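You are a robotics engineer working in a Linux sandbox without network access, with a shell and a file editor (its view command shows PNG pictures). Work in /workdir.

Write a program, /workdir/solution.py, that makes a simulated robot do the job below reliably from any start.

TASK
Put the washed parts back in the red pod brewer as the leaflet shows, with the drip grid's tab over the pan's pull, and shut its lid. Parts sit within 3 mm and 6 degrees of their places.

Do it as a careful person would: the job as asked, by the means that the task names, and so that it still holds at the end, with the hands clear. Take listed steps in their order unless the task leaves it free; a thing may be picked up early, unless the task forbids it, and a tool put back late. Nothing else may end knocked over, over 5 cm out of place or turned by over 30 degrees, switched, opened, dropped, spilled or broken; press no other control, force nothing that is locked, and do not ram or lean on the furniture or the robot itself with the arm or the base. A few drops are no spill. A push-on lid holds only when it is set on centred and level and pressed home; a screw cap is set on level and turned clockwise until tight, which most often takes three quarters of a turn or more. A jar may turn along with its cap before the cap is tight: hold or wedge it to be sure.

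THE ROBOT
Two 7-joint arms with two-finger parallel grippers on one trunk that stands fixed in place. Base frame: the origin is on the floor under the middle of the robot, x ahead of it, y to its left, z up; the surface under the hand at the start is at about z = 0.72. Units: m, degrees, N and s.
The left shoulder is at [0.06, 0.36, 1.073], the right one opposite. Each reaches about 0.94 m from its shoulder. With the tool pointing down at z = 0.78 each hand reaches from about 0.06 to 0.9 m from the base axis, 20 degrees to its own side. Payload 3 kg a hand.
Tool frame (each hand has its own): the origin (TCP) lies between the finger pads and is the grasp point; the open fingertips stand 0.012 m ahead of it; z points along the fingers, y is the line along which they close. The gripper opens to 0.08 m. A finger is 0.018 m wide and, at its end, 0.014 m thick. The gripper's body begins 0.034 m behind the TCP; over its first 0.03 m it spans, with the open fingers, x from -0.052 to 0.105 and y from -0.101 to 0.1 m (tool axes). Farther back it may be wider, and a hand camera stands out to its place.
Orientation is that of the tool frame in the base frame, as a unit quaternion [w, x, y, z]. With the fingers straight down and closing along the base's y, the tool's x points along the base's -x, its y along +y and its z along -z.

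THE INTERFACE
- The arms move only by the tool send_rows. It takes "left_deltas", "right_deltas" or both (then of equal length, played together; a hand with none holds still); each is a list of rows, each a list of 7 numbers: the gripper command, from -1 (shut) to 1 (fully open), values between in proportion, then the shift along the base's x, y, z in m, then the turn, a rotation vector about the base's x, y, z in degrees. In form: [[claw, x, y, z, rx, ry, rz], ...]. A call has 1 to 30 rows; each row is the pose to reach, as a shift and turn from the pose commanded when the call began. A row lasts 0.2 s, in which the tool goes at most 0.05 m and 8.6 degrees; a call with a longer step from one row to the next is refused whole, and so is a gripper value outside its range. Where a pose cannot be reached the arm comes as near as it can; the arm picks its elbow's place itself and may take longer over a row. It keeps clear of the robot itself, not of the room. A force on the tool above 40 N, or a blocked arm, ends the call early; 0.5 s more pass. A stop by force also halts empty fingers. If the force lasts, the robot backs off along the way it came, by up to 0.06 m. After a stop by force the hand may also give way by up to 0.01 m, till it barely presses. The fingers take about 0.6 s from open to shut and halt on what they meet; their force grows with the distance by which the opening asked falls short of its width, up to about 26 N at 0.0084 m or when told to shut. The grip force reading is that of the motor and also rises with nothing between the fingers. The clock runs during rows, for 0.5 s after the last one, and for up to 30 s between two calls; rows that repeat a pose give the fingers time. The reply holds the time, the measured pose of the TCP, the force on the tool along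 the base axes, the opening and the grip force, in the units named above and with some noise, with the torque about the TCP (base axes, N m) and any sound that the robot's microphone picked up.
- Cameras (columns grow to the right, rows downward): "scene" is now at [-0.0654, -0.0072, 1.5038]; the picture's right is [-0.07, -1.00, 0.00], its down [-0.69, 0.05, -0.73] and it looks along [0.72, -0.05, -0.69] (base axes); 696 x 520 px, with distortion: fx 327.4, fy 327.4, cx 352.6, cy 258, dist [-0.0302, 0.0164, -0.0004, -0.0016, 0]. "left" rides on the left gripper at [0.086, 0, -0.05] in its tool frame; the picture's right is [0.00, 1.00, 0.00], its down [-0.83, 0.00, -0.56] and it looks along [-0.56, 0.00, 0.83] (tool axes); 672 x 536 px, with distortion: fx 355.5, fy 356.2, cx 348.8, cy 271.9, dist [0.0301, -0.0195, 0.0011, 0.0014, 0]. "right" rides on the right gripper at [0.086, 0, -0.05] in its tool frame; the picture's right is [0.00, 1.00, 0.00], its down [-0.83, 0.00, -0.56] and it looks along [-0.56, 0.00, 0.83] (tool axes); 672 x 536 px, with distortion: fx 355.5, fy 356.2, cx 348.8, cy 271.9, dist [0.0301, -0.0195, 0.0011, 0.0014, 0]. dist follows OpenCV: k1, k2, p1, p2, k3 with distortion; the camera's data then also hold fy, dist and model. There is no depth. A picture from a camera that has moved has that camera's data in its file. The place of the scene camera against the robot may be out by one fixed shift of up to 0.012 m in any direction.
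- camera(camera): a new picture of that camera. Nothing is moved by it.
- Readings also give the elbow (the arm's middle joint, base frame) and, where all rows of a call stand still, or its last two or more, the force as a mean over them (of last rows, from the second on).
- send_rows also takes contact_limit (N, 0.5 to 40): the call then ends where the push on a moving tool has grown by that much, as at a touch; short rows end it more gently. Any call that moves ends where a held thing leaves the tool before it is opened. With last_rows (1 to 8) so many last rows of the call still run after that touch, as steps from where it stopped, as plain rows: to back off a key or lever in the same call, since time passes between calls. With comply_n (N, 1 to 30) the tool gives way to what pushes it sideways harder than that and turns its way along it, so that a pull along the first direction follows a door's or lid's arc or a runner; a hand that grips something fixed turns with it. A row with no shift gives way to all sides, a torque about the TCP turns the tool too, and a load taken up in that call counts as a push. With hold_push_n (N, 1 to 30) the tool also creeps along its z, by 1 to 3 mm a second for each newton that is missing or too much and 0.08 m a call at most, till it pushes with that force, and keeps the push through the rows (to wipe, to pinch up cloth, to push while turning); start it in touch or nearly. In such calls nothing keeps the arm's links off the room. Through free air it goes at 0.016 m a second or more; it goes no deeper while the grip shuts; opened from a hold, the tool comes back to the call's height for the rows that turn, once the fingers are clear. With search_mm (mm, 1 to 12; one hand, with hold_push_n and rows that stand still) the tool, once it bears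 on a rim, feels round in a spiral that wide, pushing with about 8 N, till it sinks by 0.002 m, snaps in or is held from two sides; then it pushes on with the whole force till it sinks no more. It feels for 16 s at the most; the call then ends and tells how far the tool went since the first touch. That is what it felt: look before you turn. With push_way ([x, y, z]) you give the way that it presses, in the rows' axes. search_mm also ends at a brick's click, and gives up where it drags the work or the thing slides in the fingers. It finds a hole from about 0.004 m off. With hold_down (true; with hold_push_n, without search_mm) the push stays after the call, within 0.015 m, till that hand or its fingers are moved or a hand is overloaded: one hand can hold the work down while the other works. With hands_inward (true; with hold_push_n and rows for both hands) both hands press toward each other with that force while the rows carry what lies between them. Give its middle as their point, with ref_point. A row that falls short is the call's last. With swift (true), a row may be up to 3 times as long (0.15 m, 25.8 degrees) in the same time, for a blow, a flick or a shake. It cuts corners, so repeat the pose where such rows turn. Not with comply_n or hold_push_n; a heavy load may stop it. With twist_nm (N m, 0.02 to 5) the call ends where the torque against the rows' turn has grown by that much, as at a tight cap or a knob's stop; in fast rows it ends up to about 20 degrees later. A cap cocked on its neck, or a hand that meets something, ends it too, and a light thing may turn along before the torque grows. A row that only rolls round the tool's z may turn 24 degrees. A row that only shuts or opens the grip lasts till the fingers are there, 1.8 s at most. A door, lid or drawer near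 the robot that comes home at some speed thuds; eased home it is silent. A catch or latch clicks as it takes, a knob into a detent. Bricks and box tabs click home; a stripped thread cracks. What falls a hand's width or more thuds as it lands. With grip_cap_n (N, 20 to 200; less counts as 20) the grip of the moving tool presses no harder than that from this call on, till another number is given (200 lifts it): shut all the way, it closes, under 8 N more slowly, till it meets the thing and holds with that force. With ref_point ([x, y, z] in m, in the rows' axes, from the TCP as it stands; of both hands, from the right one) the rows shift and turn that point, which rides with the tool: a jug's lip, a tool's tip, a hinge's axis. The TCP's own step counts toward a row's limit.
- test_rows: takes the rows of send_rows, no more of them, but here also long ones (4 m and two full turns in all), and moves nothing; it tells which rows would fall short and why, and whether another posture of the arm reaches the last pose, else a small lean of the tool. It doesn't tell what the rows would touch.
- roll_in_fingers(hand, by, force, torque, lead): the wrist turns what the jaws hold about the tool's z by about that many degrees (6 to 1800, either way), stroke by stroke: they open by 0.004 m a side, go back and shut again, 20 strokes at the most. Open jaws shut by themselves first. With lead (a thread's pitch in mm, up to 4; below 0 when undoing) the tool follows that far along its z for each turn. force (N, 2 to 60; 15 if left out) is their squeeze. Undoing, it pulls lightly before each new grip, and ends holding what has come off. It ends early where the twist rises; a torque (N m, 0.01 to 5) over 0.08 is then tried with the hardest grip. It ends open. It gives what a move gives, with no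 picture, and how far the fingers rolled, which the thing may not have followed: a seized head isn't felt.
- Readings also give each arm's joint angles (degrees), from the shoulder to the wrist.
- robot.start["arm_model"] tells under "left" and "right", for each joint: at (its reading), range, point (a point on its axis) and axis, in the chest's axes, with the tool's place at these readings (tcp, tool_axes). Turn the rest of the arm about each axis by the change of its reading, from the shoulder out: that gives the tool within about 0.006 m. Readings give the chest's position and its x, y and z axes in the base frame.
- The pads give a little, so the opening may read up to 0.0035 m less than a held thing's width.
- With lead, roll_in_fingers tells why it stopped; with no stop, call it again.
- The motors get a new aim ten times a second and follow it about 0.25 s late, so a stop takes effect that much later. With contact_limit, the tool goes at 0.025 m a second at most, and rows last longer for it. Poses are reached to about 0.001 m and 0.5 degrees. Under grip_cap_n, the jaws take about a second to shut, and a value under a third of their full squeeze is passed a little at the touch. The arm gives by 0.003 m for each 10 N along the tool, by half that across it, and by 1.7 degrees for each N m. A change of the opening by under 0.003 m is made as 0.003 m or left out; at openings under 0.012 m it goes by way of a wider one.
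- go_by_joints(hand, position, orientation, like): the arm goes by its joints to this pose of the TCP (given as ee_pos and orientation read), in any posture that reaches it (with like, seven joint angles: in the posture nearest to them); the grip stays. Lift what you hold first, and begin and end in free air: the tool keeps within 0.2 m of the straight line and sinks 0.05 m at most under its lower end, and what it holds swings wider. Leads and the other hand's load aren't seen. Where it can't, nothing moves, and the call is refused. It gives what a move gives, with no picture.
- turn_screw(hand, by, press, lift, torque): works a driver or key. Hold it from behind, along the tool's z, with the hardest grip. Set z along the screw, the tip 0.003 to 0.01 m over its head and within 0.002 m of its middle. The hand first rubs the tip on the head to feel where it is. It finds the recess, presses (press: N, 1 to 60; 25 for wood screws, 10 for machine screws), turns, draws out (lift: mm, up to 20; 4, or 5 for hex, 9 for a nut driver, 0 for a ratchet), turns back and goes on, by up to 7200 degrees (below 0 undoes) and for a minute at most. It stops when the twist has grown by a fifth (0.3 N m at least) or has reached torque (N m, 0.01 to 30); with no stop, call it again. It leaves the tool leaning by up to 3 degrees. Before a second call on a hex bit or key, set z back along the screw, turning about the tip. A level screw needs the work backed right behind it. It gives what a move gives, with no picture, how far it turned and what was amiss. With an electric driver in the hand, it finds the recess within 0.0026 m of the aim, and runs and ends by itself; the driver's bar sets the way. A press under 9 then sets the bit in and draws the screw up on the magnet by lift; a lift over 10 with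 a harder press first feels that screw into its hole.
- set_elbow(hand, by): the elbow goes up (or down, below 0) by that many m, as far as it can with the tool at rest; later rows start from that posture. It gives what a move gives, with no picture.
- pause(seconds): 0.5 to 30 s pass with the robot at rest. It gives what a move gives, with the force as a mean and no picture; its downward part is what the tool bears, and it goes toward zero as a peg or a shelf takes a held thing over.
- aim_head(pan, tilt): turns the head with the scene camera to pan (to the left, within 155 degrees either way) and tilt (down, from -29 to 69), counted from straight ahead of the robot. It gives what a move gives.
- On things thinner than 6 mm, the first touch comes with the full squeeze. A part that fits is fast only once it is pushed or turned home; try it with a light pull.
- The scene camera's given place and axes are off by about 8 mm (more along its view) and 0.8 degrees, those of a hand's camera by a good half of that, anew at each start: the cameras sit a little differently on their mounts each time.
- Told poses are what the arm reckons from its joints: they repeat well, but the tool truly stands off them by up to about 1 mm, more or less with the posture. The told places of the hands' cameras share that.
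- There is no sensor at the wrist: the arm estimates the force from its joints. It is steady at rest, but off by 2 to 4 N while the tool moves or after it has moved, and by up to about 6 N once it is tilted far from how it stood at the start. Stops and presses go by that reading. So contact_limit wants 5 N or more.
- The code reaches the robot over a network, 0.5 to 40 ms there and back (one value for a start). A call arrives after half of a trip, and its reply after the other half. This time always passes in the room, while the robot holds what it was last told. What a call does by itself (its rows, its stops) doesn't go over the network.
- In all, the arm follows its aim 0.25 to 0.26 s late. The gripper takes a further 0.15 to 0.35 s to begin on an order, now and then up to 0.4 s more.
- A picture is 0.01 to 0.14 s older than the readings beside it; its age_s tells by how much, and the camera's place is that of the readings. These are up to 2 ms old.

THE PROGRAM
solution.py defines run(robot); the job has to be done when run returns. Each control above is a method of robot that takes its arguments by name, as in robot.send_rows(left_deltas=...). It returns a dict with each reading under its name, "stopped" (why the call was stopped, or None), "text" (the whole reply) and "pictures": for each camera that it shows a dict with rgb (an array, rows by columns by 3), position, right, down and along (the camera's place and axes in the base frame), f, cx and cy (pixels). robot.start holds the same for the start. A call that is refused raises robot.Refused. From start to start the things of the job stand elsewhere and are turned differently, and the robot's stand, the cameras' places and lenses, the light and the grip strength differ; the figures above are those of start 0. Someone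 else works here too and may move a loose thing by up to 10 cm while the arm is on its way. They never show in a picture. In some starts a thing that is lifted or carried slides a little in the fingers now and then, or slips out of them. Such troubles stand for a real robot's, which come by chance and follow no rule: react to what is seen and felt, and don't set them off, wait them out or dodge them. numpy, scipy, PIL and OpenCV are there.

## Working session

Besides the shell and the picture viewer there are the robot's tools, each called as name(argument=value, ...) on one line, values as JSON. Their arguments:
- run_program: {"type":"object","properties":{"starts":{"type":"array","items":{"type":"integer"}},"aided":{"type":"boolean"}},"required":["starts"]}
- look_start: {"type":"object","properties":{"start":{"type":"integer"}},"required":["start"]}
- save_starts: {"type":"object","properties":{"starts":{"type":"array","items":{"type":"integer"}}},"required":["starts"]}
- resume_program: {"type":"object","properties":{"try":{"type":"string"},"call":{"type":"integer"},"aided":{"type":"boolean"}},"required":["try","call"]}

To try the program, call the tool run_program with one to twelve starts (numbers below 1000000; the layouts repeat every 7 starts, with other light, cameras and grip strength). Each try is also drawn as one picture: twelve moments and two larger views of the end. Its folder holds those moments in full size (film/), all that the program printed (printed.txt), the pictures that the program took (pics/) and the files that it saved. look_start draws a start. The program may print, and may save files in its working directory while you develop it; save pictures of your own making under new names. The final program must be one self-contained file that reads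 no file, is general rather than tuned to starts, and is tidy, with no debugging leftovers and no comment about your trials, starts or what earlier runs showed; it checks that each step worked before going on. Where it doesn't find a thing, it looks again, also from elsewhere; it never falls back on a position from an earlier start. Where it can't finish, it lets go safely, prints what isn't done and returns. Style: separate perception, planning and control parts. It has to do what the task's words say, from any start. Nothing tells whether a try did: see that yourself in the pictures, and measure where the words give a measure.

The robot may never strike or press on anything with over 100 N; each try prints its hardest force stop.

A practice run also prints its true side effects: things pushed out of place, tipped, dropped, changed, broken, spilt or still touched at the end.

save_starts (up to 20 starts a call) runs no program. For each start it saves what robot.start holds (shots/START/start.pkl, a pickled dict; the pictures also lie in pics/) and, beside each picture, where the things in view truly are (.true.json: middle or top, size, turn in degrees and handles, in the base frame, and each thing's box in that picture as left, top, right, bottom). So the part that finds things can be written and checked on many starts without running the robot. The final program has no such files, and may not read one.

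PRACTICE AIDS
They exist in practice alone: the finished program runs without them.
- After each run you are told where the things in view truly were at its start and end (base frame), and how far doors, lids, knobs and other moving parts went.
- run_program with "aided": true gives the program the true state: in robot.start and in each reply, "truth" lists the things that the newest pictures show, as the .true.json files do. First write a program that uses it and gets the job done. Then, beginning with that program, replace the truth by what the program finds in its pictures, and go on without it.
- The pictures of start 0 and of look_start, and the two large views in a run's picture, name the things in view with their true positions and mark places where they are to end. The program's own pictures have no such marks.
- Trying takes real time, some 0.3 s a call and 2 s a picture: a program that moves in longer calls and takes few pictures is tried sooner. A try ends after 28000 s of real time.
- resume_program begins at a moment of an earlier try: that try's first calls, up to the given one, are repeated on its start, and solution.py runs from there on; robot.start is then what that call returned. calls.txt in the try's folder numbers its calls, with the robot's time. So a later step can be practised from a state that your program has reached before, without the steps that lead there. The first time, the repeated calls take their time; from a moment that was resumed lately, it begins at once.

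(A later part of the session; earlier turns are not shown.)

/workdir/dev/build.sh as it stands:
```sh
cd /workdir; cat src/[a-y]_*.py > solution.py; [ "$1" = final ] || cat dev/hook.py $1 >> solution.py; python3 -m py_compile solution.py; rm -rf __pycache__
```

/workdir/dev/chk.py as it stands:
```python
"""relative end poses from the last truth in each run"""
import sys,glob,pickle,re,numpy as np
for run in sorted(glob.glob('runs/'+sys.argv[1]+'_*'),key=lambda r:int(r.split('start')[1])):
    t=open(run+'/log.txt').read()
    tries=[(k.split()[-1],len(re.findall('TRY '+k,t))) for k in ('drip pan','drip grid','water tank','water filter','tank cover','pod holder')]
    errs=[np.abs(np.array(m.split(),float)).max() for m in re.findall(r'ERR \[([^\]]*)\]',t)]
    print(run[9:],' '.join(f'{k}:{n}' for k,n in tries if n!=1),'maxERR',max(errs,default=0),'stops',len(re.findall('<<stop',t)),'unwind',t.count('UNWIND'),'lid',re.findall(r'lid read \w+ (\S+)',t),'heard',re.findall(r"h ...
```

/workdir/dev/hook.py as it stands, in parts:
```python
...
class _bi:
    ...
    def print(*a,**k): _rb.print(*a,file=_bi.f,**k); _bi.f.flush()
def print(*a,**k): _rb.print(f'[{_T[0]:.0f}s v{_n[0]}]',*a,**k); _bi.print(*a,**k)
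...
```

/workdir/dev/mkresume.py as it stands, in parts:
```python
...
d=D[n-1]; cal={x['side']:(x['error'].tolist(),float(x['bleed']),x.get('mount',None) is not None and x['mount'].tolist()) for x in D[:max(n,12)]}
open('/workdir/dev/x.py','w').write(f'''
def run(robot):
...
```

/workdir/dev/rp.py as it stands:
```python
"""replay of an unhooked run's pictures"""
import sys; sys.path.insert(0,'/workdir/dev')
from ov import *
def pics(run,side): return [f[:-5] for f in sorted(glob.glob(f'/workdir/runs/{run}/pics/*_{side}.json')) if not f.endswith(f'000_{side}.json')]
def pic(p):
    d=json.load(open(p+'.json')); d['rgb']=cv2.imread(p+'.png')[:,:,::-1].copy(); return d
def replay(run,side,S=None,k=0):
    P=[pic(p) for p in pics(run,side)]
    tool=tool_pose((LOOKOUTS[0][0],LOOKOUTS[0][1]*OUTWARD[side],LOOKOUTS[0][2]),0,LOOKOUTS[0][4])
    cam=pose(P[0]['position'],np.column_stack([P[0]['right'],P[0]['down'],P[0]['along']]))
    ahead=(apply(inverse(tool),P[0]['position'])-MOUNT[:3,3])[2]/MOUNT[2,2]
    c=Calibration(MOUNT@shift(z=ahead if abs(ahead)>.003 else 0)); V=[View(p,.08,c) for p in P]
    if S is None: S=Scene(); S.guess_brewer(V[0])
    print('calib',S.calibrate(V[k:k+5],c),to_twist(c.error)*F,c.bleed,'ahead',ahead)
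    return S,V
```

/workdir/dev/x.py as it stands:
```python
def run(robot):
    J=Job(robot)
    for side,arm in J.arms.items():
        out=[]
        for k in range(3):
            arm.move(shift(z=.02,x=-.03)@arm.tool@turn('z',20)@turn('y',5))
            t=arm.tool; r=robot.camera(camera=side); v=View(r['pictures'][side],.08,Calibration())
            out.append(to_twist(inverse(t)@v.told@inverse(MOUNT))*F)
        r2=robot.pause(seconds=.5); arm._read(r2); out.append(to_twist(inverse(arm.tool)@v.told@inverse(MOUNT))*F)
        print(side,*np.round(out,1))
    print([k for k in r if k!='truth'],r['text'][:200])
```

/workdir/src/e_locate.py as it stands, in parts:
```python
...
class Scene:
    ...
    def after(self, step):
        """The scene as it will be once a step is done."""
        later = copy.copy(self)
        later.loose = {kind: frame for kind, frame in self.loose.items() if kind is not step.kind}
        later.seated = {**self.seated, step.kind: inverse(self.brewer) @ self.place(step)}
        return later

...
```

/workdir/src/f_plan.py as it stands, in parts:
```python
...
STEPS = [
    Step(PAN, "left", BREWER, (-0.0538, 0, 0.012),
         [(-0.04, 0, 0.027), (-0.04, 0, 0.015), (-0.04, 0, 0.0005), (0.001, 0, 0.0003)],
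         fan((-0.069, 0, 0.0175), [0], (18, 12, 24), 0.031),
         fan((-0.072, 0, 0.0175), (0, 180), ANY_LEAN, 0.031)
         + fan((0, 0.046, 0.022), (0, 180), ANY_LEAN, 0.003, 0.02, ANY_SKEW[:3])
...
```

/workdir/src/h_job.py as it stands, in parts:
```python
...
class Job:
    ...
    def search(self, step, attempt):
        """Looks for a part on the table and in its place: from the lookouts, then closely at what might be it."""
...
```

```bash
cd /workdir && grep -o "calib.*" runs/040_start1006/log.txt | head -5; grep -o "calib.*" runs/039_start1011/log.txt; echo; grep -h -o "calib.*" runs/0[23][267]_*/log.txt runs/041*/log.txt | python3 -c "
import sys,re,numpy as np
T=[];Fa=[]
for l in sys.stdin:
    v=eval(re.search(r'\[.*?\]',l).group(0)); (T if 'True' in l else Fa).append(v)
T=np.array(T); print(len(T),np.percentile(T.min(axis=1),[0,2,10,50])); print(Fa)"; grep -A12 "PLAN water filter" runs/039_start1011/log.txt | cut -c1-230 | head -50
```

```text
calib False [0.1, 0.15, 0.25, 0.16, 0.14] [ 3.03  3.97 -4.74 -0.38 -0.21 -0.42] 0.17
calib False [0.03, 0.12, 0.06, 0.03, 0.02] [ 3.05  3.94 -4.82 -0.38 -0.22 -0.4 ] 0.09
calib False [0.1, 0.14, 0.02, 0.03, 0.04] [ 2.95  3.92 -4.81 -0.39 -0.18 -0.42] 0.14
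calib False [0.23, 0.19, 0.16, 0.16, 0.14] [ 2.92  4.12 -4.72 -0.31 -0.2  -0.44] 0.17
calib False [0.17, 0.2, 0.24, 0.18, 0.12] [ 3.23  4.07 -4.79 -0.32 -0.27 -0.34] 0.12
calib False [0.19, 0.24, 0.23, 0.33, 0.29] [ 3.91 -4.24 -4.18 -0.29 -0.44 -0.3 ] 0.25
calib False [0.14, 0.1, 0.19, 0.04, 0.13] [ 3.61 -4.36 -4.13 -0.36 -0.31 -0.37] 0.22
calib True [0.76, 0.65, 0.57, 0.74, 0.81] [ 3.8  -4.47 -4.24 -0.38 -0.37 -0.27] 0.21
calib False [0.17, 0.25, 0.11, 0.12, 0.38] [ 2.96  5.79  5.34  0.07  0.33 -0.07] 0.23
calib False [0.0, 0.05, 0.04, 0.02, 0.02] [ 2.96  5.74  5.42  0.01  0.32 -0.08] 0.26
calib True [0.72, 0.83, 0.75, 0.73, 0.78] [3.28 5.71 5.42 0.01 0.2  0.03] 0.24

104 [0.52   0.5878 0.81   0.85  ]
[[0.43, 0.43, 0.02, 0.01, 0.0], [0.08, 0.2, 0.03, 0.0, 0.02], [0.18, 0.02, 0.02, 0.01, 0.02]]
PLAN water filter at (0.7352,-0.2261,0.7382) yaw -163.5 tilt 93: ('water filter', 'right', 'w 0.044 heading 106 lean 30 stop', '(0.5571,-0.3093,0.7383) yaw 180.0 tilt 93') 4.3s
[v40 t=633] follow water filter True 0.73 [ 0.2 -0.5 -0.1 -0. ]
[v41 t=636] follow water filter True 0.65 [-0.2  0.6 -0.1  0. ]
  feel False [-1.6  0.4 -1.6] short [-0.1 -0.4  0.4]
  gap 0.045 38.2
[v42 t=648] (brewer 0.13 [0. 0. 0.]) held 0.78 hold [-1.9 -0.6  1.3  0.3 -0.1 -0.2] at [-144.1 -182.8   32.3   -6.7   93.2    6.6] ERR [ 0.4 -0.8  0.6] tilt 93.4/93
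  feel False [ 0.7  1.3 -1.1] short [-0.1 -0.   0.8]
  feel False [-1.3  1.6  2.7] short [-0.4 -0.3  0.9]

PLAN water filter at (0.5571,-0.3093,0.7383) yaw 180.0 tilt 93: ('water filter', 'right', 'w 0.02 heading -0 lean 33 stop', '(0.7000,-0.4293,0.7200) yaw 70.0 tilt 0') 1.0s
[v43 t=669] find water filter 0.00 None 1.1s
find water filter 0.83 (0.5582,-0.3067,0.7378) yaw 178.8 tilt 93 2.9s
follow water filter True 0.83 [0.4 2.6 1.2 0.1]
[v44 t=676] follow water filter True 0.79 [ 0.2 -0.1 -0.3  0. ]
  feel False [ 0.7 -0.7 -1.1] short [ 1. -1. -0.]
  gap 0.0186 38.5
[v45 t=698] (brewer 0.89 [ 0.2 -0.2  0.4]) held 0.95 hold [ 0.9 -0.   1.2 -0.2 -1.4 -0.1] at [  13.3 -280.9   12.9    1.    -0.8   77.7] ERR [-0.2 -1.2  0.8] tilt 1.2/2
  feel False [ 0.1  0.6 -1. ] short [0.  0.7 0.5]
  feel True [-0.6  0.8  0.2] short [ 0.4 -0.4  1.9]

PLAN water filter at (0.7000,-0.4293,0.7200) yaw 70.0 tilt 0: ('water filter', 'right', 'w 0.02 heading 40 lean 15 stop', None) 1.0s
[v46 t=714] follow water filter True 0.95 [ 1.5  0.7 -0.4 -0.5]
[v47 t=716] follow water filter True 0.94 [-0.  -0.4 -0.1 -0.3]
  feel False [0.5 1.6 1.4] short [-0.   0.8  0.4]
  gap 0.0198 38.5
TRY water filter
[v48 t=732] (brewer 0.92 [-0.2  0.2 -0.2]) held 0.97 hold [ 0.6 -0.1 -0.7 -0.1 -0.6 -0.2] at [  1.1  -1.2 179.3   0.2  -0.2   0.2] ERR [ 0.3 -0.3  0.4] tilt 0.4/0
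  feel False [ 0.6  2.6 -0.6] short [-0.   1.5 -0.1]
[v49 t=734] (brewer 0.99 [ 0.1  0.4 -0.3]) held 0.97 hold [ 0.6 -0.1 -0.7 -0.1 -0.6 -0.2] at [  0.3  -0.1 166.1   0.2  -0.2   0.2] ERR [ 0.8 -0.7 -0.1] tilt 0.4/0
  feel False [-0.4  1.6  0.5] short [-0.7  1.4 -0.1]
[v50 t=740] (brewer 0.84 [ 0.  -0.6  0.4]) held 1.00 hold [ 0.1 -0.1  0.  -0.2 -0.3  0. ] at [ 0.2  0.6 59.  -0.2 -0.1  0. ] ERR [ 0.  -0.1  0.2] tilt 0.1/0
  feel False [-0.3  2.  -1.5] short [-0.7  2.1  0.3]
[v51 t=745] (brewer 0.48 [0. 0. 0.]) held 0.00 hold [ 0.1 -0.1  0.  -0.2 -0.3  0. ] at [-0.3  0.1  3.3 -0.2 -0.1  0. ] ERR [ 0.4 -0.4 -0.5] tilt 0.1/0
```

```bash
cd /workdir/dev && cat > mkres2.py <<'E'
"""python3 mkres2.py RUN nseated 'code' : dev/x.py from an unhooked run"""
from rp import *
run,n,code=sys.argv[1],int(sys.argv[2]),sys.argv[3]
S,VR=replay(run,'right'); S,VL=replay(run,'left',S)
cal={s:(V[0].calibration.error.tolist(),float(V[0].calibration.bleed),V[0].calibration.mount.tolist()) for s,V in (('right',VR),('left',VL))}
open('/workdir/dev/x.py','w').write(f'''
def run(robot):
    J=Job(robot); S=J.scene; J.surveyed={{'left','right'}}
    for s,(e,b,m) in {cal!r}.items(): c=J.arms[s].calibration; c.error,c.bleed,c.mount=np.array(e),b,np.array(m)
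    S.table={float(S.table)}; S.brewer=np.array({S.brewer.tolist()})
    for st in STEPS[:{n}]: S=S.after(st)
    J.scene=S
'''+''.join('    '+l+'\n' for l in code.split('\n')))
E
python3 mkres2.py 033_start1006 5 'J.insist(J.fit_part,STEPS[5]); J.insist(J.shut_lid); J.withdraw()' && cd .. && bash dev/build.sh dev/x.py
```

```text
calib True [ 3.07  3.94 -4.82 -0.37 -0.22 -0.38] 0.13916726944958505 ahead 0.00045347253396107296
calib True [ 0.08  5.32 -9.38 -0.64 -0.27  0.1 ] 0.14921690143347469 ahead 0.00033169932795427617
```

resume_program(try="033_start1006", call=297, aided=true)

```text
start 1006: the program ran to its end; ended at 850 s after 74 calls; force stops 0; side effects: none; picture: runs/042_start1006/film.png
truly, at the start (base frame, m): red pod brewer middle [0.704, -0.041, 0.833], turned -74.0 degrees; pod holder middle [0.632, 0.13, 0.752], turned -78.0 degrees; slim water tank middle [0.868, -0.406, 0.8], turned -82.0 degrees; water filter middle [0.666, -0.281, 0.793], turned -121.0 degrees; tank cover middle [0.775, -0.283, 0.733], turned -26.0 degrees; black drip pan middle [0.648, 0.262, 0.733], turned -104.0 degrees; drip grid middle [0.83, 0.17, 0.73], turned -73.0 degrees; red pod brewer lid middle [0.723, 0.002, 0.992], turned to 105.0 degrees (shut 0.0, open 105.0)
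truly, at the end (base frame, m): red pod brewer middle [0.7, -0.041, 0.833], turned -73.0 degrees; slim water tank middle [0.756, -0.085, 0.812], turned -73.0 degrees; water filter middle [0.756, -0.085, 0.809], turned -61.0 degrees; tank cover middle [0.755, -0.085, 0.898], turned 107.0 degrees; black drip pan middle [0.626, -0.026, 0.745], turned -73.0 degrees; drip grid middle [0.639, -0.023, 0.762], turned -73.0 degrees; red pod brewer lid middle [0.655, -0.017, 0.939], turned to -0.0 degrees (shut 0.0, open 105.0)
truly, parts that move: red pod brewer lid turns from 0 (shut) to 105 (open) degrees: 105 at the start, -0 to 105 on the way, -0 at the end
[729s v3] Setback: the pod holder slipped out of the fingers.
```

```bash
cd /workdir && bash dev/build.sh
```

```text
(no output)
```

run_program(starts=[2062,2086,2049,2072,2034,2040,2026,2046,2011,2094,2032,2087], aided=true)

```text
start 2062: the program ran to its end; ended at 555 s after 302 calls; force stops 0; side effects: none; picture: runs/043_start2062/film.png
truly, at the start (base frame, m): red pod brewer middle [0.714, -0.038, 0.833], turned -78.0 degrees; pod holder middle [0.733, 0.121, 0.752], turned -91.0 degrees; slim water tank middle [0.835, -0.437, 0.8], turned -80.0 degrees; water filter middle [0.717, -0.214, 0.793], turned -69.0 degrees; tank cover middle [0.915, -0.229, 0.733], turned -3.0 degrees; black drip pan middle [0.679, 0.223, 0.733], turned -91.0 degrees; drip grid middle [0.84, 0.257, 0.73], turned -65.0 degrees; red pod brewer lid middle [0.736, 0.004, 0.992], turned to 105.0 degrees (shut 0.0, open 105.0)
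truly, at the end (base frame, m): red pod brewer middle [0.738, -0.049, 0.833], turned -84.0 degrees; slim water tank middle [0.785, -0.103, 0.812], turned -84.0 degrees; water filter middle [0.785, -0.103, 0.809], turned -23.0 degrees; tank cover middle [0.785, -0.102, 0.898], turned -84.0 degrees; black drip pan middle [0.668, -0.02, 0.745], turned -84.0 degrees; drip grid middle [0.681, -0.019, 0.762], turned -84.0 degrees; red pod brewer lid middle [0.698, -0.018, 0.939], turned to -0.0 degrees (shut 0.0, open 105.0)
truly, parts that move: red pod brewer lid turns from 0 (shut) to 105 (open) degrees: 105 at the start, -0 to 105 on the way, -0 at the end
[24s v5] Setback: the pictures of the brewer do not agree.
[402s v78] Setback: the tank cover has been moved.
[550s v93] All parts are in place and the lid is shut.

start 2086: the program ran to its end; ended at 470 s after 225 calls; force stops 0; side effects: none; picture: runs/043_start2086/film.png
truly, at the start (base frame, m): red pod brewer middle [0.713, -0.042, 0.833], turned -75.0 degrees; pod holder middle [0.706, 0.12, 0.752], turned -86.0 degrees; slim water tank middle [0.731, -0.411, 0.8], turned -80.0 degrees; water filter middle [0.627, -0.216, 0.793], turned -94.0 degrees; tank cover middle [0.784, -0.245, 0.733], turned 18.0 degrees; black drip pan middle [0.634, 0.218, 0.733], turned -91.0 degrees; drip grid middle [0.854, 0.172, 0.73], turned -89.0 degrees; red pod brewer lid middle [0.733, 0.0, 0.992], turned to 105.0 degrees (shut 0.0, open 105.0)
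truly, at the end (base frame, m): red pod brewer middle [0.71, -0.042, 0.833], turned -75.0 degrees; slim water tank middle [0.764, -0.087, 0.812], turned -75.0 degrees; water filter middle [0.765, -0.088, 0.809], turned -34.0 degrees; tank cover middle [0.764, -0.088, 0.898], turned 105.0 degrees; black drip pan middle [0.637, -0.024, 0.745], turned -75.0 degrees; drip grid middle [0.65, -0.021, 0.762], turned -75.0 degrees; pod brewer leaflet middle [1.025, 0.346, 0.853], turned -90.0 degrees; red pod brewer lid middle [0.666, -0.016, 0.939], turned to -0.0 degrees (shut 0.0, open 105.0)
truly, parts that move: red pod brewer lid turns from 0 (shut) to 105 (open) degrees: 105 at the start, 0 to 105 on the way, -0 at the end
[466s v59] All parts are in place and the lid is shut.

start 2049: the program ran to its end; ended at 449 s after 228 calls; force stops 0; side effects: none; picture: runs/043_start2049/film.png
truly, at the start (base frame, m): red pod brewer middle [0.704, -0.041, 0.833], turned -74.0 degrees; pod holder middle [0.632, 0.13, 0.752], turned -78.0 degrees; slim water tank middle [0.868, -0.406, 0.8], turned -82.0 degrees; water filter middle [0.666, -0.281, 0.793], turned -121.0 degrees; tank cover middle [0.775, -0.283, 0.733], turned -26.0 degrees; black drip pan middle [0.648, 0.262, 0.733], turned -104.0 degrees; drip grid middle [0.83, 0.17, 0.73], turned -73.0 degrees; red pod brewer lid middle [0.723, 0.002, 0.992], turned to 105.0 degrees (shut 0.0, open 105.0)
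truly, at the end (base frame, m): red pod brewer middle [0.7, -0.041, 0.833], turned -74.0 degrees; slim water tank middle [0.755, -0.085, 0.812], turned -74.0 degrees; water filter middle [0.756, -0.085, 0.809], turned -57.0 degrees; tank cover middle [0.755, -0.085, 0.898], turned 107.0 degrees; black drip pan middle [0.626, -0.025, 0.745], turned -74.0 degrees; drip grid middle [0.639, -0.022, 0.762], turned -74.0 degrees; red pod brewer lid middle [0.655, -0.017, 0.939], turned to -0.0 degrees (shut 0.0, open 105.0)
truly, parts that move: red pod brewer lid turns from 0 (shut) to 105 (open) degrees: 105 at the start, -0 to 105 on the way, -0 at the end
[445s v58] All parts are in place and the lid is shut.

start 2072: the program ran to its end; ended at 606 s after 297 calls; force stops 0; side effects: none; picture: runs/043_start2072/film.png
truly, at the start (base frame, m): red pod brewer middle [0.713, -0.042, 0.833], turned -75.0 degrees; pod holder middle [0.706, 0.12, 0.752], turned -86.0 degrees; slim water tank middle [0.731, -0.411, 0.8], turned -80.0 degrees; water filter middle [0.627, -0.216, 0.793], turned -94.0 degrees; tank cover middle [0.784, -0.245, 0.733], turned 18.0 degrees; black drip pan middle [0.634, 0.218, 0.733], turned -91.0 degrees; drip grid middle [0.854, 0.172, 0.73], turned -89.0 degrees; red pod brewer lid middle [0.733, 0.0, 0.992], turned to 105.0 degrees (shut 0.0, open 105.0)
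truly, at the end (base frame, m): red pod brewer middle [0.711, -0.042, 0.833], turned -75.0 degrees; slim water tank middle [0.764, -0.088, 0.812], turned -75.0 degrees; water filter middle [0.765, -0.088, 0.809], turned -35.0 degrees; tank cover middle [0.763, -0.087, 0.898], turned 105.0 degrees; black drip pan middle [0.638, -0.025, 0.745], turned -75.0 degrees; drip grid middle [0.65, -0.022, 0.762], turned -75.0 degrees; pod brewer leaflet middle [1.025, 0.346, 0.853], turned -90.0 degrees; red pod brewer lid middle [0.666, -0.017, 0.939], turned to -0.0 degrees (shut 0.0, open 105.0)
truly, parts that move: red pod brewer lid turns from 0 (shut) to 105 (open) degrees: 105 at the start, 0 to 105 on the way, -0 at the end
[115s v13] Setback: the drip pan slipped out of the fingers.
[156s v17] Setback: the drip pan slipped out of the fingers.
[197s v21] Setback: the drip pan slipped out of the fingers.
[448s v61] Setback: the tank cover slipped out of the fingers.
[601s v77] All parts are in place and the lid is shut.

start 2034: the program ran to its end; ended at 550 s after 279 calls; force stops 0; side effects: none; picture: runs/043_start2034/film.png
truly, at the start (base frame, m): red pod brewer middle [0.714, -0.038, 0.833], turned -78.0 degrees; pod holder middle [0.733, 0.121, 0.752], turned -91.0 degrees; slim water tank middle [0.835, -0.437, 0.8], turned -80.0 degrees; water filter middle [0.717, -0.214, 0.793], turned -69.0 degrees; tank cover middle [0.915, -0.229, 0.733], turned -3.0 degrees; black drip pan middle [0.679, 0.223, 0.733], turned -91.0 degrees; drip grid middle [0.84, 0.257, 0.73], turned -65.0 degrees; red pod brewer lid middle [0.736, 0.004, 0.992], turned to 105.0 degrees (shut 0.0, open 105.0)
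truly, at the end (base frame, m): red pod brewer middle [0.712, -0.037, 0.833], turned -78.0 degrees; slim water tank middle [0.764, -0.085, 0.812], turned -78.0 degrees; water filter middle [0.764, -0.086, 0.809], turned -13.0 degrees; tank cover middle [0.764, -0.085, 0.898], turned -78.0 degrees; black drip pan middle [0.639, -0.016, 0.745], turned -78.0 degrees; drip grid middle [0.653, -0.013, 0.762], turned -78.0 degrees; red pod brewer lid middle [0.668, -0.01, 0.939], turned to -0.0 degrees (shut 0.0, open 105.0)
truly, parts that move: red pod brewer lid turns from 0 (shut) to 105 (open) degrees: 105 at the start, -0 to 105 on the way, -0 at the end
[87s v12] Setback: the drip pan has been moved.
[321s v52] Setback: the tank cover has been moved.
[388s v60] Setback: the pod holder slipped out of the fingers.
[545s v74] All parts are in place and the lid is shut.

start 2040: the program ran to its end; ended at 422 s after 221 calls; force stops 0; side effects: none; picture: runs/043_start2040/film.png
truly, at the start (base frame, m): red pod brewer middle [0.695, -0.084, 0.833], turned -98.0 degrees; pod holder middle [0.621, 0.108, 0.752], turned -101.0 degrees; slim water tank middle [0.725, -0.427, 0.8], turned -71.0 degrees; water filter middle [0.663, -0.326, 0.793], turned -111.0 degrees; tank cover middle [0.839, -0.3, 0.733], turned 5.0 degrees; black drip pan middle [0.764, 0.122, 0.733], turned -104.0 degrees; drip grid middle [0.894, 0.28, 0.73], turned -85.0 degrees; red pod brewer lid middle [0.73, -0.053, 0.992], turned to 105.0 degrees (shut 0.0, open 105.0)
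truly, at the end (base frame, m): red pod brewer middle [0.691, -0.082, 0.833], turned -98.0 degrees; slim water tank middle [0.724, -0.145, 0.812], turned -98.0 degrees; water filter middle [0.724, -0.145, 0.809], turned -75.0 degrees; tank cover middle [0.723, -0.145, 0.898], turned -98.0 degrees; black drip pan middle [0.63, -0.038, 0.745], turned -98.0 degrees; drip grid middle [0.643, -0.039, 0.762], turned -98.0 degrees; red pod brewer lid middle [0.66, -0.042, 0.939], turned to -0.0 degrees (shut 0.0, open 105.0)
truly, parts that move: red pod brewer lid turns from 0 (shut) to 105 (open) degrees: 105 at the start, -0 to 105 on the way, -0 at the end
[416s v58] All parts are in place and the lid is shut.

start 2026: the program ran to its end; ended at 432 s after 232 calls; force stops 0; side effects: none; picture: runs/043_start2026/film.png
truly, at the start (base frame, m): red pod brewer middle [0.695, -0.084, 0.833], turned -98.0 degrees; pod holder middle [0.621, 0.108, 0.752], turned -101.0 degrees; slim water tank middle [0.725, -0.427, 0.8], turned -71.0 degrees; water filter middle [0.663, -0.326, 0.793], turned -111.0 degrees; tank cover middle [0.839, -0.3, 0.733], turned 5.0 degrees; black drip pan middle [0.764, 0.122, 0.733], turned -104.0 degrees; drip grid middle [0.894, 0.28, 0.73], turned -85.0 degrees; red pod brewer lid middle [0.73, -0.053, 0.992], turned to 105.0 degrees (shut 0.0, open 105.0)
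truly, at the end (base frame, m): red pod brewer middle [0.692, -0.083, 0.833], turned -98.0 degrees; slim water tank middle [0.724, -0.146, 0.812], turned -98.0 degrees; water filter middle [0.725, -0.146, 0.809], turned -74.0 degrees; tank cover middle [0.724, -0.145, 0.898], turned -98.0 degrees; black drip pan middle [0.631, -0.037, 0.745], turned -98.0 degrees; drip grid middle [0.645, -0.039, 0.762], turned -98.0 degrees; red pod brewer lid middle [0.661, -0.042, 0.939], turned to 0.0 degrees (shut 0.0, open 105.0)
truly, parts that move: red pod brewer lid turns from 0 (shut) to 105 (open) degrees: 105 at the start, -0 to 105 on the way, 0 at the end
[427s v63] All parts are in place and the lid is shut.

start 2046: the program ran to its end; ended at 466 s after 253 calls; force stops 0; side effects: none; picture: runs/043_start2046/film.png
truly, at the start (base frame, m): red pod brewer middle [0.679, -0.072, 0.833], turned -102.0 degrees; pod holder middle [0.588, 0.085, 0.752], turned -95.0 degrees; slim water tank middle [0.896, -0.402, 0.8], turned -109.0 degrees; water filter middle [0.643, -0.306, 0.793], turned -77.0 degrees; tank cover middle [0.759, -0.269, 0.733], turned 14.0 degrees; black drip pan middle [0.739, 0.191, 0.733], turned -99.0 degrees; drip grid middle [0.833, 0.331, 0.73], turned -62.0 degrees; red pod brewer lid middle [0.716, -0.043, 0.992], turned to 105.0 degrees (shut 0.0, open 105.0)
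truly, at the end (base frame, m): red pod brewer middle [0.676, -0.07, 0.833], turned -102.0 degrees; slim water tank middle [0.704, -0.135, 0.812], turned -102.0 degrees; water filter middle [0.704, -0.136, 0.809], turned -42.0 degrees; tank cover middle [0.704, -0.135, 0.898], turned -102.0 degrees; black drip pan middle [0.618, -0.022, 0.745], turned -102.0 degrees; drip grid middle [0.631, -0.025, 0.762], turned -102.0 degrees; red pod brewer lid middle [0.647, -0.028, 0.939], turned to -0.0 degrees (shut 0.0, open 105.0)
truly, parts that move: red pod brewer lid turns from 0 (shut) to 105 (open) degrees: 105 at the start, -0 to 105 on the way, -0 at the end
[307s v50] Setback: the tank cover slipped out of the fingers.
[460s v66] All parts are in place and the lid is shut.

start 2011: the program ran to its end; ended at 404 s after 189 calls; force stops 0; side effects: none; picture: runs/043_start2011/film.png
truly, at the start (base frame, m): red pod brewer middle [0.679, -0.072, 0.833], turned -102.0 degrees; pod holder middle [0.588, 0.085, 0.752], turned -95.0 degrees; slim water tank middle [0.896, -0.402, 0.8], turned -109.0 degrees; water filter middle [0.643, -0.306, 0.793], turned -77.0 degrees; tank cover middle [0.759, -0.269, 0.733], turned 14.0 degrees; black drip pan middle [0.739, 0.191, 0.733], turned -99.0 degrees; drip grid middle [0.833, 0.331, 0.73], turned -62.0 degrees; red pod brewer lid middle [0.716, -0.043, 0.992], turned to 105.0 degrees (shut 0.0, open 105.0)
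truly, at the end (base frame, m): red pod brewer middle [0.681, -0.073, 0.833], turned -102.0 degrees; pod holder middle [0.647, 0.342, 0.752], turned -98.0 degrees; slim water tank middle [0.708, -0.138, 0.812], turned -102.0 degrees; water filter middle [1.197, -0.293, 0.734], turned -42.0 degrees; tank cover middle [0.759, -0.269, 0.733], turned 14.0 degrees; black drip pan middle [0.623, -0.025, 0.745], turned -102.0 degrees; drip grid middle [0.636, -0.029, 0.762], turned -102.0 degrees; red pod brewer lid middle [0.717, -0.044, 0.992], turned to 105.0 degrees (shut 0.0, open 105.0)
truly, parts that move: red pod brewer lid turns from 0 (shut) to 105 (open) degrees: 105 at the start, 105 to 105 on the way, 105 at the end
[154s v23] Setback: the drip grid slipped out of the fingers.
[196s v27] Setback: the drip grid slipped out of the fingers.
[306s v48] Setback: the water filter slipped out of the fingers.
[392s v57] Stopping, since the water filter is nowhere to be seen. Not done: the water filter is not in, the tank cover is not in, the pod holder is not in, the lid is not shut.

start 2094: the program ran to its end; ended at 420 s after 223 calls; force stops 0; side effects: none; picture: runs/043_start2094/film.png
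truly, at the start (base frame, m): red pod brewer middle [0.728, -0.026, 0.833], turned -96.0 degrees; pod holder middle [0.601, 0.131, 0.752], turned -106.0 degrees; slim water tank middle [0.862, -0.385, 0.8], turned -93.0 degrees; water filter middle [0.625, -0.242, 0.793], turned -53.0 degrees; tank cover middle [0.739, -0.252, 0.733], turned 19.0 degrees; black drip pan middle [0.672, 0.265, 0.733], turned -47.0 degrees; drip grid middle [0.841, 0.191, 0.73], turned -114.0 degrees; red pod brewer lid middle [0.762, 0.007, 0.992], turned to 105.0 degrees (shut 0.0, open 105.0)
truly, at the end (base frame, m): red pod brewer middle [0.724, -0.025, 0.833], turned -96.0 degrees; slim water tank middle [0.759, -0.087, 0.812], turned -96.0 degrees; water filter middle [0.759, -0.086, 0.809], turned -13.0 degrees; tank cover middle [0.759, -0.086, 0.898], turned 84.0 degrees; black drip pan middle [0.662, 0.017, 0.745], turned -96.0 degrees; drip grid middle [0.675, 0.015, 0.762], turned -96.0 degrees; red pod brewer lid middle [0.691, 0.014, 0.939], turned to -0.0 degrees (shut 0.0, open 105.0)
truly, parts that move: red pod brewer lid turns from 0 (shut) to 105 (open) degrees: 105 at the start, 0 to 105 on the way, -0 at the end
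[415s v60] All parts are in place and the lid is shut.

start 2032: the program ran to its end; ended at 444 s after 232 calls; force stops 0; side effects: none; picture: runs/043_start2032/film.png
truly, at the start (base frame, m): red pod brewer middle [0.679, -0.072, 0.833], turned -102.0 degrees; pod holder middle [0.588, 0.085, 0.752], turned -95.0 degrees; slim water tank middle [0.896, -0.402, 0.8], turned -109.0 degrees; water filter middle [0.643, -0.306, 0.793], turned -77.0 degrees; tank cover middle [0.759, -0.269, 0.733], turned 14.0 degrees; black drip pan middle [0.739, 0.191, 0.733], turned -99.0 degrees; drip grid middle [0.833, 0.331, 0.73], turned -62.0 degrees; red pod brewer lid middle [0.716, -0.043, 0.992], turned to 105.0 degrees (shut 0.0, open 105.0)
truly, at the end (base frame, m): red pod brewer middle [0.675, -0.07, 0.833], turned -102.0 degrees; slim water tank middle [0.703, -0.135, 0.812], turned -102.0 degrees; water filter middle [0.704, -0.136, 0.809], turned -47.0 degrees; tank cover middle [0.704, -0.134, 0.898], turned -101.0 degrees; black drip pan middle [0.617, -0.02, 0.745], turned -102.0 degrees; drip grid middle [0.631, -0.023, 0.762], turned -102.0 degrees; red pod brewer lid middle [0.647, -0.027, 0.939], turned to -0.0 degrees (shut 0.0, open 105.0)
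truly, parts that move: red pod brewer lid turns from 0 (shut) to 105 (open) degrees: 105 at the start, -0 to 105 on the way, -0 at the end
[86s v12] Setback: the pod holder slipped out of the fingers.
[438s v61] All parts are in place and the lid is shut.

start 2087: the program ran to its end; ended at 449 s after 236 calls; force stops 0; side effects: none; picture: runs/043_start2087/film.png
truly, at the start (base frame, m): red pod brewer middle [0.728, -0.026, 0.833], turned -96.0 degrees; pod holder middle [0.601, 0.131, 0.752], turned -106.0 degrees; slim water tank middle [0.862, -0.385, 0.8], turned -93.0 degrees; water filter middle [0.625, -0.242, 0.793], turned -53.0 degrees; tank cover middle [0.739, -0.252, 0.733], turned 19.0 degrees; black drip pan middle [0.672, 0.265, 0.733], turned -47.0 degrees; drip grid middle [0.841, 0.191, 0.73], turned -114.0 degrees; red pod brewer lid middle [0.762, 0.007, 0.992], turned to 105.0 degrees (shut 0.0, open 105.0)
truly, at the end (base frame, m): red pod brewer middle [0.677, -0.015, 0.833], turned -95.0 degrees; slim water tank middle [0.713, -0.077, 0.812], turned -95.0 degrees; water filter middle [0.713, -0.077, 0.809], turned -11.0 degrees; tank cover middle [0.712, -0.077, 0.898], turned 86.0 degrees; black drip pan middle [0.614, 0.027, 0.745], turned -95.0 degrees; drip grid middle [0.628, 0.026, 0.762], turned -95.0 degrees; red pod brewer lid middle [0.644, 0.023, 0.939], turned to -0.0 degrees (shut 0.0, open 105.0)
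truly, parts that move: red pod brewer lid turns from 0 (shut) to 105 (open) degrees: 105 at the start, 0 to 105 on the way, -0 at the end
[25s v5] Setback: the pictures of the brewer do not agree.
[444s v64] All parts are in place and the lid is shut.
```

```bash
cd /workdir && python3 dev/chk.py 043; grep -A14 "PLAN water filter" runs/043_start2011/log.txt | cut -c1-200 | head -20; awk '$1>285 && $1<320' runs/043_start2011/joints.txt | cut -c1-70; awk '$2>296 && $2<312' runs/043_start2011/calls.txt
```

```text
start2011 filter:0 cover:0 holder:0 maxERR 1.3 stops 3 unwind 0 lid [] heard ["heard: thud'"]
start2026 tank:2 maxERR 3.2 stops 0 unwind 0 lid ['105.2', '0.2'] heard []
start2032  maxERR 3.6 stops 1 unwind 0 lid ['105.3', '0.1'] heard []
start2034 grid:2 maxERR 13.5 stops 1 unwind 3 lid ['105.4', '0.3'] heard []
start2040  maxERR 1.3 stops 0 unwind 0 lid ['105.4', '0.1'] heard []
start2046  maxERR 2.6 stops 1 unwind 0 lid ['105.1', '0.0'] heard []
start2049  maxERR 2.3 stops 0 unwind 2 lid ['105.2', '0.1'] heard []
start2062 pan:8 maxERR 11.1 stops 0 unwind 0 lid ['105.2', '0.1'] heard []
start2072  maxERR 1.5 stops 4 unwind 1 lid ['105.3', '0.2'] heard []
start2086  maxERR 1.2 stops 0 unwind 1 lid ['105.1', '0.2'] heard []
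start2087  maxERR 2.2 stops 0 unwind 1 lid ['105.3', '0.1'] heard []
start2094  maxERR 1.8 stops 0 unwind 0 lid ['105.3', '0.0'] heard []
PLAN water filter at (0.6437,-0.3069,0.7199) yaw 0.0 tilt 0: ('water filter', 'right', 'w 0.02 heading 45 lean 15 stop', None) 1.1s
[v47 t=292] follow water filter True 0.97 [-0.5  0.  -0.3  1.3]
[v48 t=294] follow water filter True 0.92 [-0.2 -0.   0.2 -0.2]
  feel False [-0.8 -0.2 -2.9] short [-0.1 -0.2  0.1]
  gap 0.0199 24.1
<<stop 305.7 stopped in row 10 (right hand): the held thing left the tool; the commanded pose is now the measured one at [0.675, -0.223, 1.052] >>
<< 305.7 ['heard: thud'] >>
Setback: the water filter slipped out of the fingers.
[v49 t=312] track True 0.89 (0.6888,-0.0382,0.7202) yaw -11.8 tilt 0
[v50 t=319] inplace water filter 0.0
find water filter 0.01 (0.6594,0.0104,0.7200) yaw 0.1 tilt 0 1.1s
find water filter 0.00 (1.0408,-0.0142,0.7383) yaw -48.0 tilt 93 5.4s
[v51 t=328] inplace water filter 0.0
find water filter 0.00 (0.6960,0.0400,0.7200) yaw 0.0 tilt 0 1.1s
find water filter 0.00 (0.9135,0.1094,0.7383) yaw 108.0 tilt 93 4.8s
287 v45 right [ 0.66 -0.14  0.93] h 78 lean 15 [8.7, 21.6, 9.9, 113.8,
290 v46 right [ 0.63 -0.32  0.94] h 45 lean 15 [1.6, 10.7, 1.8, 128.9,
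292 v46 right [ 0.63 -0.32  0.94] h 45 lean 15 [1.6, 10.7, 1.8, 128.9,
294 v47 right [ 0.63 -0.32  0.91] h 46 lean 15 [1.0, 14.3, 2.6, 128.9,
295 v48 right [ 0.64 -0.31  0.89] h 49 lean 15 [0.4, 18.4, 3.9, 127.4,
298 v48 right [ 0.64 -0.31  0.86] h 49 lean 15 [0.2, 22.3, 4.8, 126.4,
299 v48 right [ 0.64 -0.31  0.86] h 49 lean 15 [0.1, 22.2, 4.9, 126.6,
301 v48 right [ 0.64 -0.31  0.88] h 49 lean 15 [0.4, 19.7, 4.4, 126.9,
303 v48 right [ 0.67 -0.22  0.88] h 49 lean 15 [10.1, 25.1, 2.2, 118.4
309 v48 right [ 0.67 -0.44  1.03] h 20 lean 0 [0.8, 13.9, -8.9, 106.7,
312 v48 left [0.58 0.26 1.09] h -0 lean 8 [12.2, 0.7, -1.7, 113.4, 1.4
314 v49 left [0.67 0.44 1.03] h -20 lean 0 [0.4, 13.7, -8.6, 106.8, 2.
317 v49 right [ 0.67 -0.44  1.03] h 20 lean 0 [0.8, 13.9, -8.9, 106.7,
319 v49 right [ 0.58 -0.26  1.09] h -0 lean 8 [12.2, 0.7, -1.7, 113.4,
161 297.7 s send_rows
162 299.4 s send_rows
163 300.8 s send_rows
164 303.4 s send_rows
165 305.7 s send_rows
166 309.1 s send_rows
167 311.8 s send_rows
168 311.8 s camera
```

```bash
cd /workdir && python3 - <<'E'
import glob,re,collections,numpy as np
R=collections.defaultdict(list)
for f in sorted(glob.glob('runs/0[234]*/log.txt')):
    if int(f.split('/')[1][:3])<22: continue
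    cur=None
    for l in open(f):
        m=re.match(r"PLAN .*?: \('(.*?)', '(\w+)', 'w ([\d.]+) .*?, (None|')",l)
        if m: cur=dict(k=m.group(1),w=float(m.group(3)),held=False,slide=0,rot=0,out=False,run=f.split('/')[1]); continue
        if cur is None: continue
        if l.startswith('  gap') and not cur['held']: cur['held']=True; cur['force']=float(l.split()[2]); R[cur['k']].append(cur)
        m=re.search(r'held ([\d.]+) hold \[(.*?)\]',l)
        if m and float(m.group(1))>.6:
            v=np.array(m.group(2).split(),float); cur['slide']=max(cur['slide'],np.hypot(v[0],v[2])); cur['rot']=max(cur['rot'],abs(v[4]))
        if 'slipped out' in l: cur['out']=True
for k,L in R.items():
    print(k,len(L),'out',sum(c['out'] for c in L),'slides',sorted((round(c['slide']),round(c['rot'])) for c in L if c['slide']>3.5 and not c['out']))
A=[c for L in R.values() for c in L if c['k']!='water tank']
F=np.array([c['force'] for c in A]); O=np.array([c['out'] for c in A])
for lo,hi in zip(np.percentile(F,[0,25,50,75]),np.percentile(F,[25,50,75,100])): print(lo,hi,O[(F>=lo)&(F<=hi)].mean().round(3))
by=collections.defaultdict(lambda:[0,0])
for L in R.values():
    for c in L: by[c['run']][0]+=c['out']; by[c['run']][1]+=(c['slide']>3.5 and not c['out'])
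print(sorted(collections.Counter(map(tuple,by.values())).items()))
E
```

```text
pod holder 140 out 18 slides [(5, 0), (6, 1), (7, 4), (15, 2)]
drip pan 90 out 9 slides []
drip grid 107 out 9 slides []
water tank 82 out 0 slides [(4, 0), (6, 0), (11, 1), (18, 1)]
water filter 89 out 9 slides [(8, 1), (15, 0), (16, 1)]
tank cover 125 out 15 slides [(4, 0), (4, 0), (4, 1), (4, 1), (5, 0), (5, 0), (5, 0), (5, 1), (5, 1), (7, 1), (8, 22), (13, 3)]
20.7 28.25 0.087
28.25 34.8 0.094
34.8 41.25 0.129
41.25 45.4 0.13
[((0, np.int64(0)), 42), ((0, np.int64(1)), 5), ((0, np.int64(2)), 3), ((1, np.int64(0)), 16), ((1, np.int64(1)), 3), ((2, np.int64(0)), 1), ((2, np.int64(1)), 7), ((3, np.int64(0)), 4), ((4, np.int64(0)), 1), ((4, np.int64(2)), 1), ((5, np.int64(0)), 1)]
```

```bash
cd /workdir && awk '/PLAN drip pan/{f=1} /PLAN drip grid/{f=0} f' runs/043_start2062/log.txt | cut -c1-190 | head -42; grep -o "calib.*\|mounts.*" runs/043_start2062/log.txt; echo; awk '/PLAN drip grid/{f=1} /PLAN water tank/{f=0} f' runs/043_start2034/log.txt | cut -c1-190 | tail -32
```

```text
PLAN drip pan at (0.6914,0.2233,0.7201) yaw -0.9 tilt 0: ('drip pan', 'left', 'w 0.031 heading -1 lean 18 stop', None) 0.5s
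[v18 t=161] follow drip pan True 0.99 [ 0.1 -0.1 -0.1  0. ]
[v19 t=163] follow drip pan True 0.96 [0.3 0.3 0.4 0.1]
  feel False [-1.   0.   1.9] short [-0.1 -0.7 -0.1]
  gap 0.032 35.7
TRY drip pan
[v20 t=177] (brewer 0.84 [ 1.  -0.8  0.2]) held 0.81 hold [ 0.2  0.2 -0.8 -0.2 -0.7  0.1] at [-41.   -0.1  28.7  -0.2  -1.    0.1] ERR [-1.5 -0.5  1.5] tilt 0.9/0
  feel False [-0.2 -2.   0.5] short [0.5 0.3 0.3]
[v21 t=179] (brewer 0.84 [ 1.  -0.8  0.2]) held 0.77 hold [ 0.2  0.2 -0.8 -0.2 -0.7  0.1] at [-39.5   0.3  15.1   0.1   0.2   0. ] ERR [-0.8  0.1  1.2] tilt 0.3/1
  feel True [-0.7 -1.  -0.9] short [ 0.6 -0.5  8.4]
[v22 t=182] (brewer 0.84 [ 1.1 -0.8  0.2]) held 0.82 hold [-0.2  0.2 -1.1 -0.2 -2.5 -0.1] at [-38.5   0.1  11.7   0.2  -2.    0.5] ERR [-1.3 -0.2  1.3] tilt 1.9/2
TRY drip pan
[v23 t=183] (brewer 0.84 [ 1.  -0.9  0.1]) held 0.85 hold [-0.2  0.2 -1.1 -0.2 -2.5 -0.1] at [-39.1   1.2  18.1  -0.3  -1.2  -0.1] ERR [-0.9  0.1  0.9] tilt 1.2/1
  feel False [-1.5 -0.8 -1. ] short [-0.  -0.6 -0.6]
[v24 t=184] (brewer 0.84 [ 1.  -0.8  0.1]) held 0.79 hold [-0.1  0.2 -1.2 -0.2 -2.7  0. ] at [-40.1  -0.7  14.9  -0.1  -0.4  -0.1] ERR [-1.5  0.1  0.9] tilt 0.3/0
  feel False [-1.3 -1.7 -1.1] short [ 0.4  0.3 -0.1]
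[v25 t=187] (brewer 0.85 [ 1.  -0.8  0.2]) held 0.85 hold [-0.1  0.2 -1.2 -0.2 -2.7  0. ] at [-39.6   0.3  14.9  -0.1  -0.4  -0.1] ERR [-1.1  0.1  0.9] tilt 0.3/0
  feel True [-1.  -1.6 -2. ] short [-0.   0.8 10.3]
[v26 t=188] (brewer 0.85 [ 1.  -0.8  0.3]) held 0.83 hold [-0.1  0.2 -1.2 -0.2 -2.7  0. ] at [-40.    0.9  10.9   0.1  -0.1   0.1] ERR [-1.4  0.6  1. ] tilt 0.2/0
TRY drip pan
[v27 t=190] (brewer 0.84 [ 1.  -0.8  0.1]) held 0.83 hold [ 0.2  0.3 -1.3 -0.2 -3.  -0. ] at [-40.2  -0.5  14.7   0.1  -0.4   0. ] ERR [-1.6  0.2  1.6] tilt 0.4/0
  feel False [-1.1 -1.4 -2.3] short [-0.   0.6  0.3]
[v28 t=191] (brewer 0.84 [ 1.  -0.8  0.1]) held 0.85 hold [ 0.2  0.3 -1.3 -0.2 -3.  -0. ] at [-38.8   0.6  15.3   0.1  -0.4   0. ] ERR [-1.3  0.5  1.2] tilt 0.4/0
  feel True [-1.  -0.9 -2.1] short [0.3 0.  9.7]
[v29 t=192] (brewer 0.84 [ 0.9 -0.8  0.3]) held 0.79 hold [-0.3  0.3 -1.3 -0.2 -3.3 -0.1] at [-37.9   0.2  11.2   0.1  -0.7   0.1] ERR [-0.4  0.1  1.1] tilt 0.7/1
TRY drip pan
[v30 t=195] (brewer 0.84 [ 1.  -0.8  0.1]) held 0.75 hold [-0.3  0.3 -1.3 -0.2 -3.3 -0.1] at [-38.8   0.5  15.5   0.1  -0.7   0.1] ERR [-0.3  0.3  1.4] tilt 0.7/1
  feel False [-0.6 -0.5 -3.1] short [0.2 0.2 0.3]
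[v31 t=197] (brewer 0.84 [ 1.  -0.8  0.1]) held 0.82 hold [-0.3  0.3 -1.3 -0.2 -3.3 -0.1] at [-41.    0.2  15.3  -0.3  -0.    0. ] ERR [-1.3 -0.1  1.3] tilt 0.2/0
  feel True [-1.  -0.9 -2.2] short [ 0.6  0.2 10. ]
[v32 t=199] (brewer 0.84 [ 1.1 -0.7  0.1]) held 0.83 hold [-0.3  0.3 -1.3 -0.2 -3.3 -0.1] at [-40.4   0.5  11.1  -0.1  -0.5   0.3] ERR [-0.9  0.1  1. ] tilt 0.4/0
TRY drip pan
[v33 t=200] (brewer 0.84 [ 1.  -0.8  0.3]) held 0.81 hold [-0.3  0.3 -1.4 -0.2 -3.5 -0.1] at [-41.5   0.5  15.1  -0.5   0.1  -0.3] ERR [-0.8  0.3  1.1] tilt 0.4/1
  feel False [-0.9 -0.1 -2.3] short [-0.  -0.8  0.3]
[v34 t=202] (brewer 0.84 [ 1.  -0.8  0.2]) held 0.79 hold [-0.3  0.3 -1.4 -0.2 -3.5 -0.1] at [-40.1   0.1  15.1   0.    0.2  -0.3] ERR [-0.5 -0.1  1.1] tilt 0.3/0
  feel False [-1.  -0.3 -1.8] short [ 0.1  0.1 -0.1]
[v35 t=204] (brewer 0.84 [ 1.  -0.8  0.1]) held 0.83 hold [-0.   0.3 -1.4 -0.2 -3.5 -0. ] at [-40.2   1.2  14.9   0.    0.1  -0.3] ERR [-1.7  0.   1. ] tilt 0.2/0
  feel True [-0.9 -0.4 -0.5] short [ 0.2  0.6 10.4]
[v36 t=206] (brewer 0.84 [ 1.  -0.8  0.3]) held 0.84 hold [-0.   0.3 -1.4 -0.2 -3.5 -0. ] at [-39.8   1.9  10.8   0.1   0.1   0.1] ERR [-1.3  0.7  0.9] tilt 0.3/0
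TRY drip pan
[v37 t=207] (brewer 0.84 [ 1.  -0.8  0.2]) held 0.83 hold [ 0.2  0.3 -1.5 -0.3 -3.8 -0.1] at [-40.1   1.5  14.9   0.   -0.   -0.3] ERR [-1.6  0.2  1. ] tilt 0.1/0
  feel False [-0.9  0.6 -1.5] short [-0.5  0.1 -0.5]
mounts [0.0, 0.0]
calib False [0.09, 0.04, 0.02, 0.02, 0.0] [-1.5   1.43 -6.71 -0.5  -0.82  0.97] 0.18
calib True [0.83, 0.89, 0.65, 0.89, 0.89] [-2.09 -0.64  4.73 -0.37  0.02 -0.16] 0.27
calib True [0.93, 0.97, 0.95, 0.92, 1.0] [-3.6  -2.83 -5.44 -0.17  0.12 -0.27] 0.13

PLAN drip grid at (0.8398,0.2569,0.7201) yaw 24.6 tilt 0: ('drip grid', 'left', 'w 0.032 heading 25 lean 28 stop', None) 0.6s
UNWIND left
[v21 t=140] follow drip grid True 0.94 [ 0.   0.1 -0.5  0.1]
[v22 t=142] follow drip grid True 0.89 [-0.1 -0.2 -0.  -0. ]
  feel False [ 0.7 -1.6  0.9] short [ 0.4 -0.1  0.8]
  gap 0.0316 31.0
TRY drip grid
[v23 t=159] (brewer 0.91 [ 0.6 -0.6  0. ]) held 0.93 hold [ 1.1  0.   0.2  0.1  3.4 -0.1] at [-19.9  -0.1  19.7  -0.3   6.8  -0.2] ERR [-1.3 -0.6 -0.1] tilt 6.9/8
  feel False [-0.3 -1.8 -0.8] short [ 0.1  0.1 -0.9]
[v24 t=161] (brewer 0.90 [ 0.5 -0.6  0.1]) held 0.94 hold [ 1.1  0.   0.2  0.1  3.4 -0.1] at [-3.8  0.4 13.1  0.2  3.5  0.3] ERR [-1.2 -1.1 -0.6] tilt 3.5/4
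  feel False [ 0.3 -1.8 -2.4] short [ 0.1 -0.3  0.4]
[v25 t=162] (brewer 0.90 [ 0.5 -0.6  0.1]) held 0.92 hold [ 1.1  0.   0.2  0.1  3.4 -0.1] at [-3.9 -0.3  5.2  0.2  3.5 -0.2] ERR [-1.1 -0.8 -0.5] tilt 3.5/4
  feel False [-3.6 -4.2 -1.9] short [-1.  -0.5  0.3]
[v26 t=164] (brewer 0.91 [ 0.6 -0.6  0.1]) held 0.89 hold [ 1.1  0.   0.2  0.1  3.4 -0.1] at [ 0.2 -0.5  5.1 -0.2  3.5 -0.2] ERR [-1.  -1.1  0.4] tilt 3.5/4
  feel True [-3.2 -0.2 -1.7] short [ 0.5 -0.3  5.8]
[v27 t=165] (brewer 0.90 [ 0.8 -0.6  0.2]) held 0.85 hold [ 1.1  0.   0.2  0.1  3.4 -0.1] at [ 0.4 -0.5  3.7  0.   1.9 -0.2] ERR [-1.1 -1.2 -0. ] tilt 2.0/3
TRY drip grid
[v28 t=169] (brewer 0.90 [ 0.9 -0.6  0. ]) held 0.92 hold [ 2.   0.2 -0.1  0.   3.8 -0.1] at [-5.   0.5 12.2  0.2  3.9  0.4] ERR [-1.2 -1.2 -0.5] tilt 3.9/5
  feel False [-1.7 -1.3 -1.8] short [0. 0. 0.]
[v29 t=171] (brewer 0.90 [ 0.8 -0.6  0. ]) held 0.94 hold [ 1.6  0.1  0.1  0.   3.8 -0.1] at [-3.4 -0.1 14.   0.1  3.5 -0.1] ERR [-0.7 -0.5 -0.7] tilt 3.5/4
  feel False [-1.7 -1.3 -1.7] short [-0.5 -0.3  0.3]
[v30 t=172] (brewer 0.90 [ 0.8 -0.6  0. ]) held 0.92 hold [ 1.6  0.1  0.1  0.   3.8 -0.1] at [-4.5 -0.2  5.2  0.1  3.4 -0.1] ERR [-0.7 -0.8 -0.5] tilt 3.4/4
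  feel True [-2.7 -0.7 -0.9] short [-1.2 -0.5  0.2]
[v31 t=174] (brewer 0.91 [ 0.9 -0.6  0.1]) held 0.87 hold [ 1.6  0.1  0.1  0.   3.8 -0.1] at [-0.  -0.1  5.  -0.5  3.5  0.3] ERR [-1.3 -0.7  0.3] tilt 3.6/4
  feel False [-1.9 -1.8 -0.1] short [-0.7 -0.2  1.2]
[v32 t=176] (brewer 0.90 [ 1.  -0.6  0.1]) held 0.99 hold [ 1.6  0.1  0.1  0.   3.8 -0.1] at [-0.  -0.1  0.8 -0.  -0.1 -0. ] ERR [-0.9 -0.9  0.1] tilt 0.1/0
[v33 t=180] (brewer 0.67 [ 0.4 -0.2 -0.1]) [v34 t=180] (brewer 0.91 [ 0.7 -0.4  0.2]) placed drip grid 0.97 [ 0.3  0.3 -0.1 -0.1  0.3  0.3] ERR [-0.2 -0.6 -0.9] tilt 0.4/0
placed drip grid 0.96 [ 0.1  0.2 -0.  -0.   0.   0.2] ERR [-0.5 -0.7 -0.9] tilt 0.0/0
```

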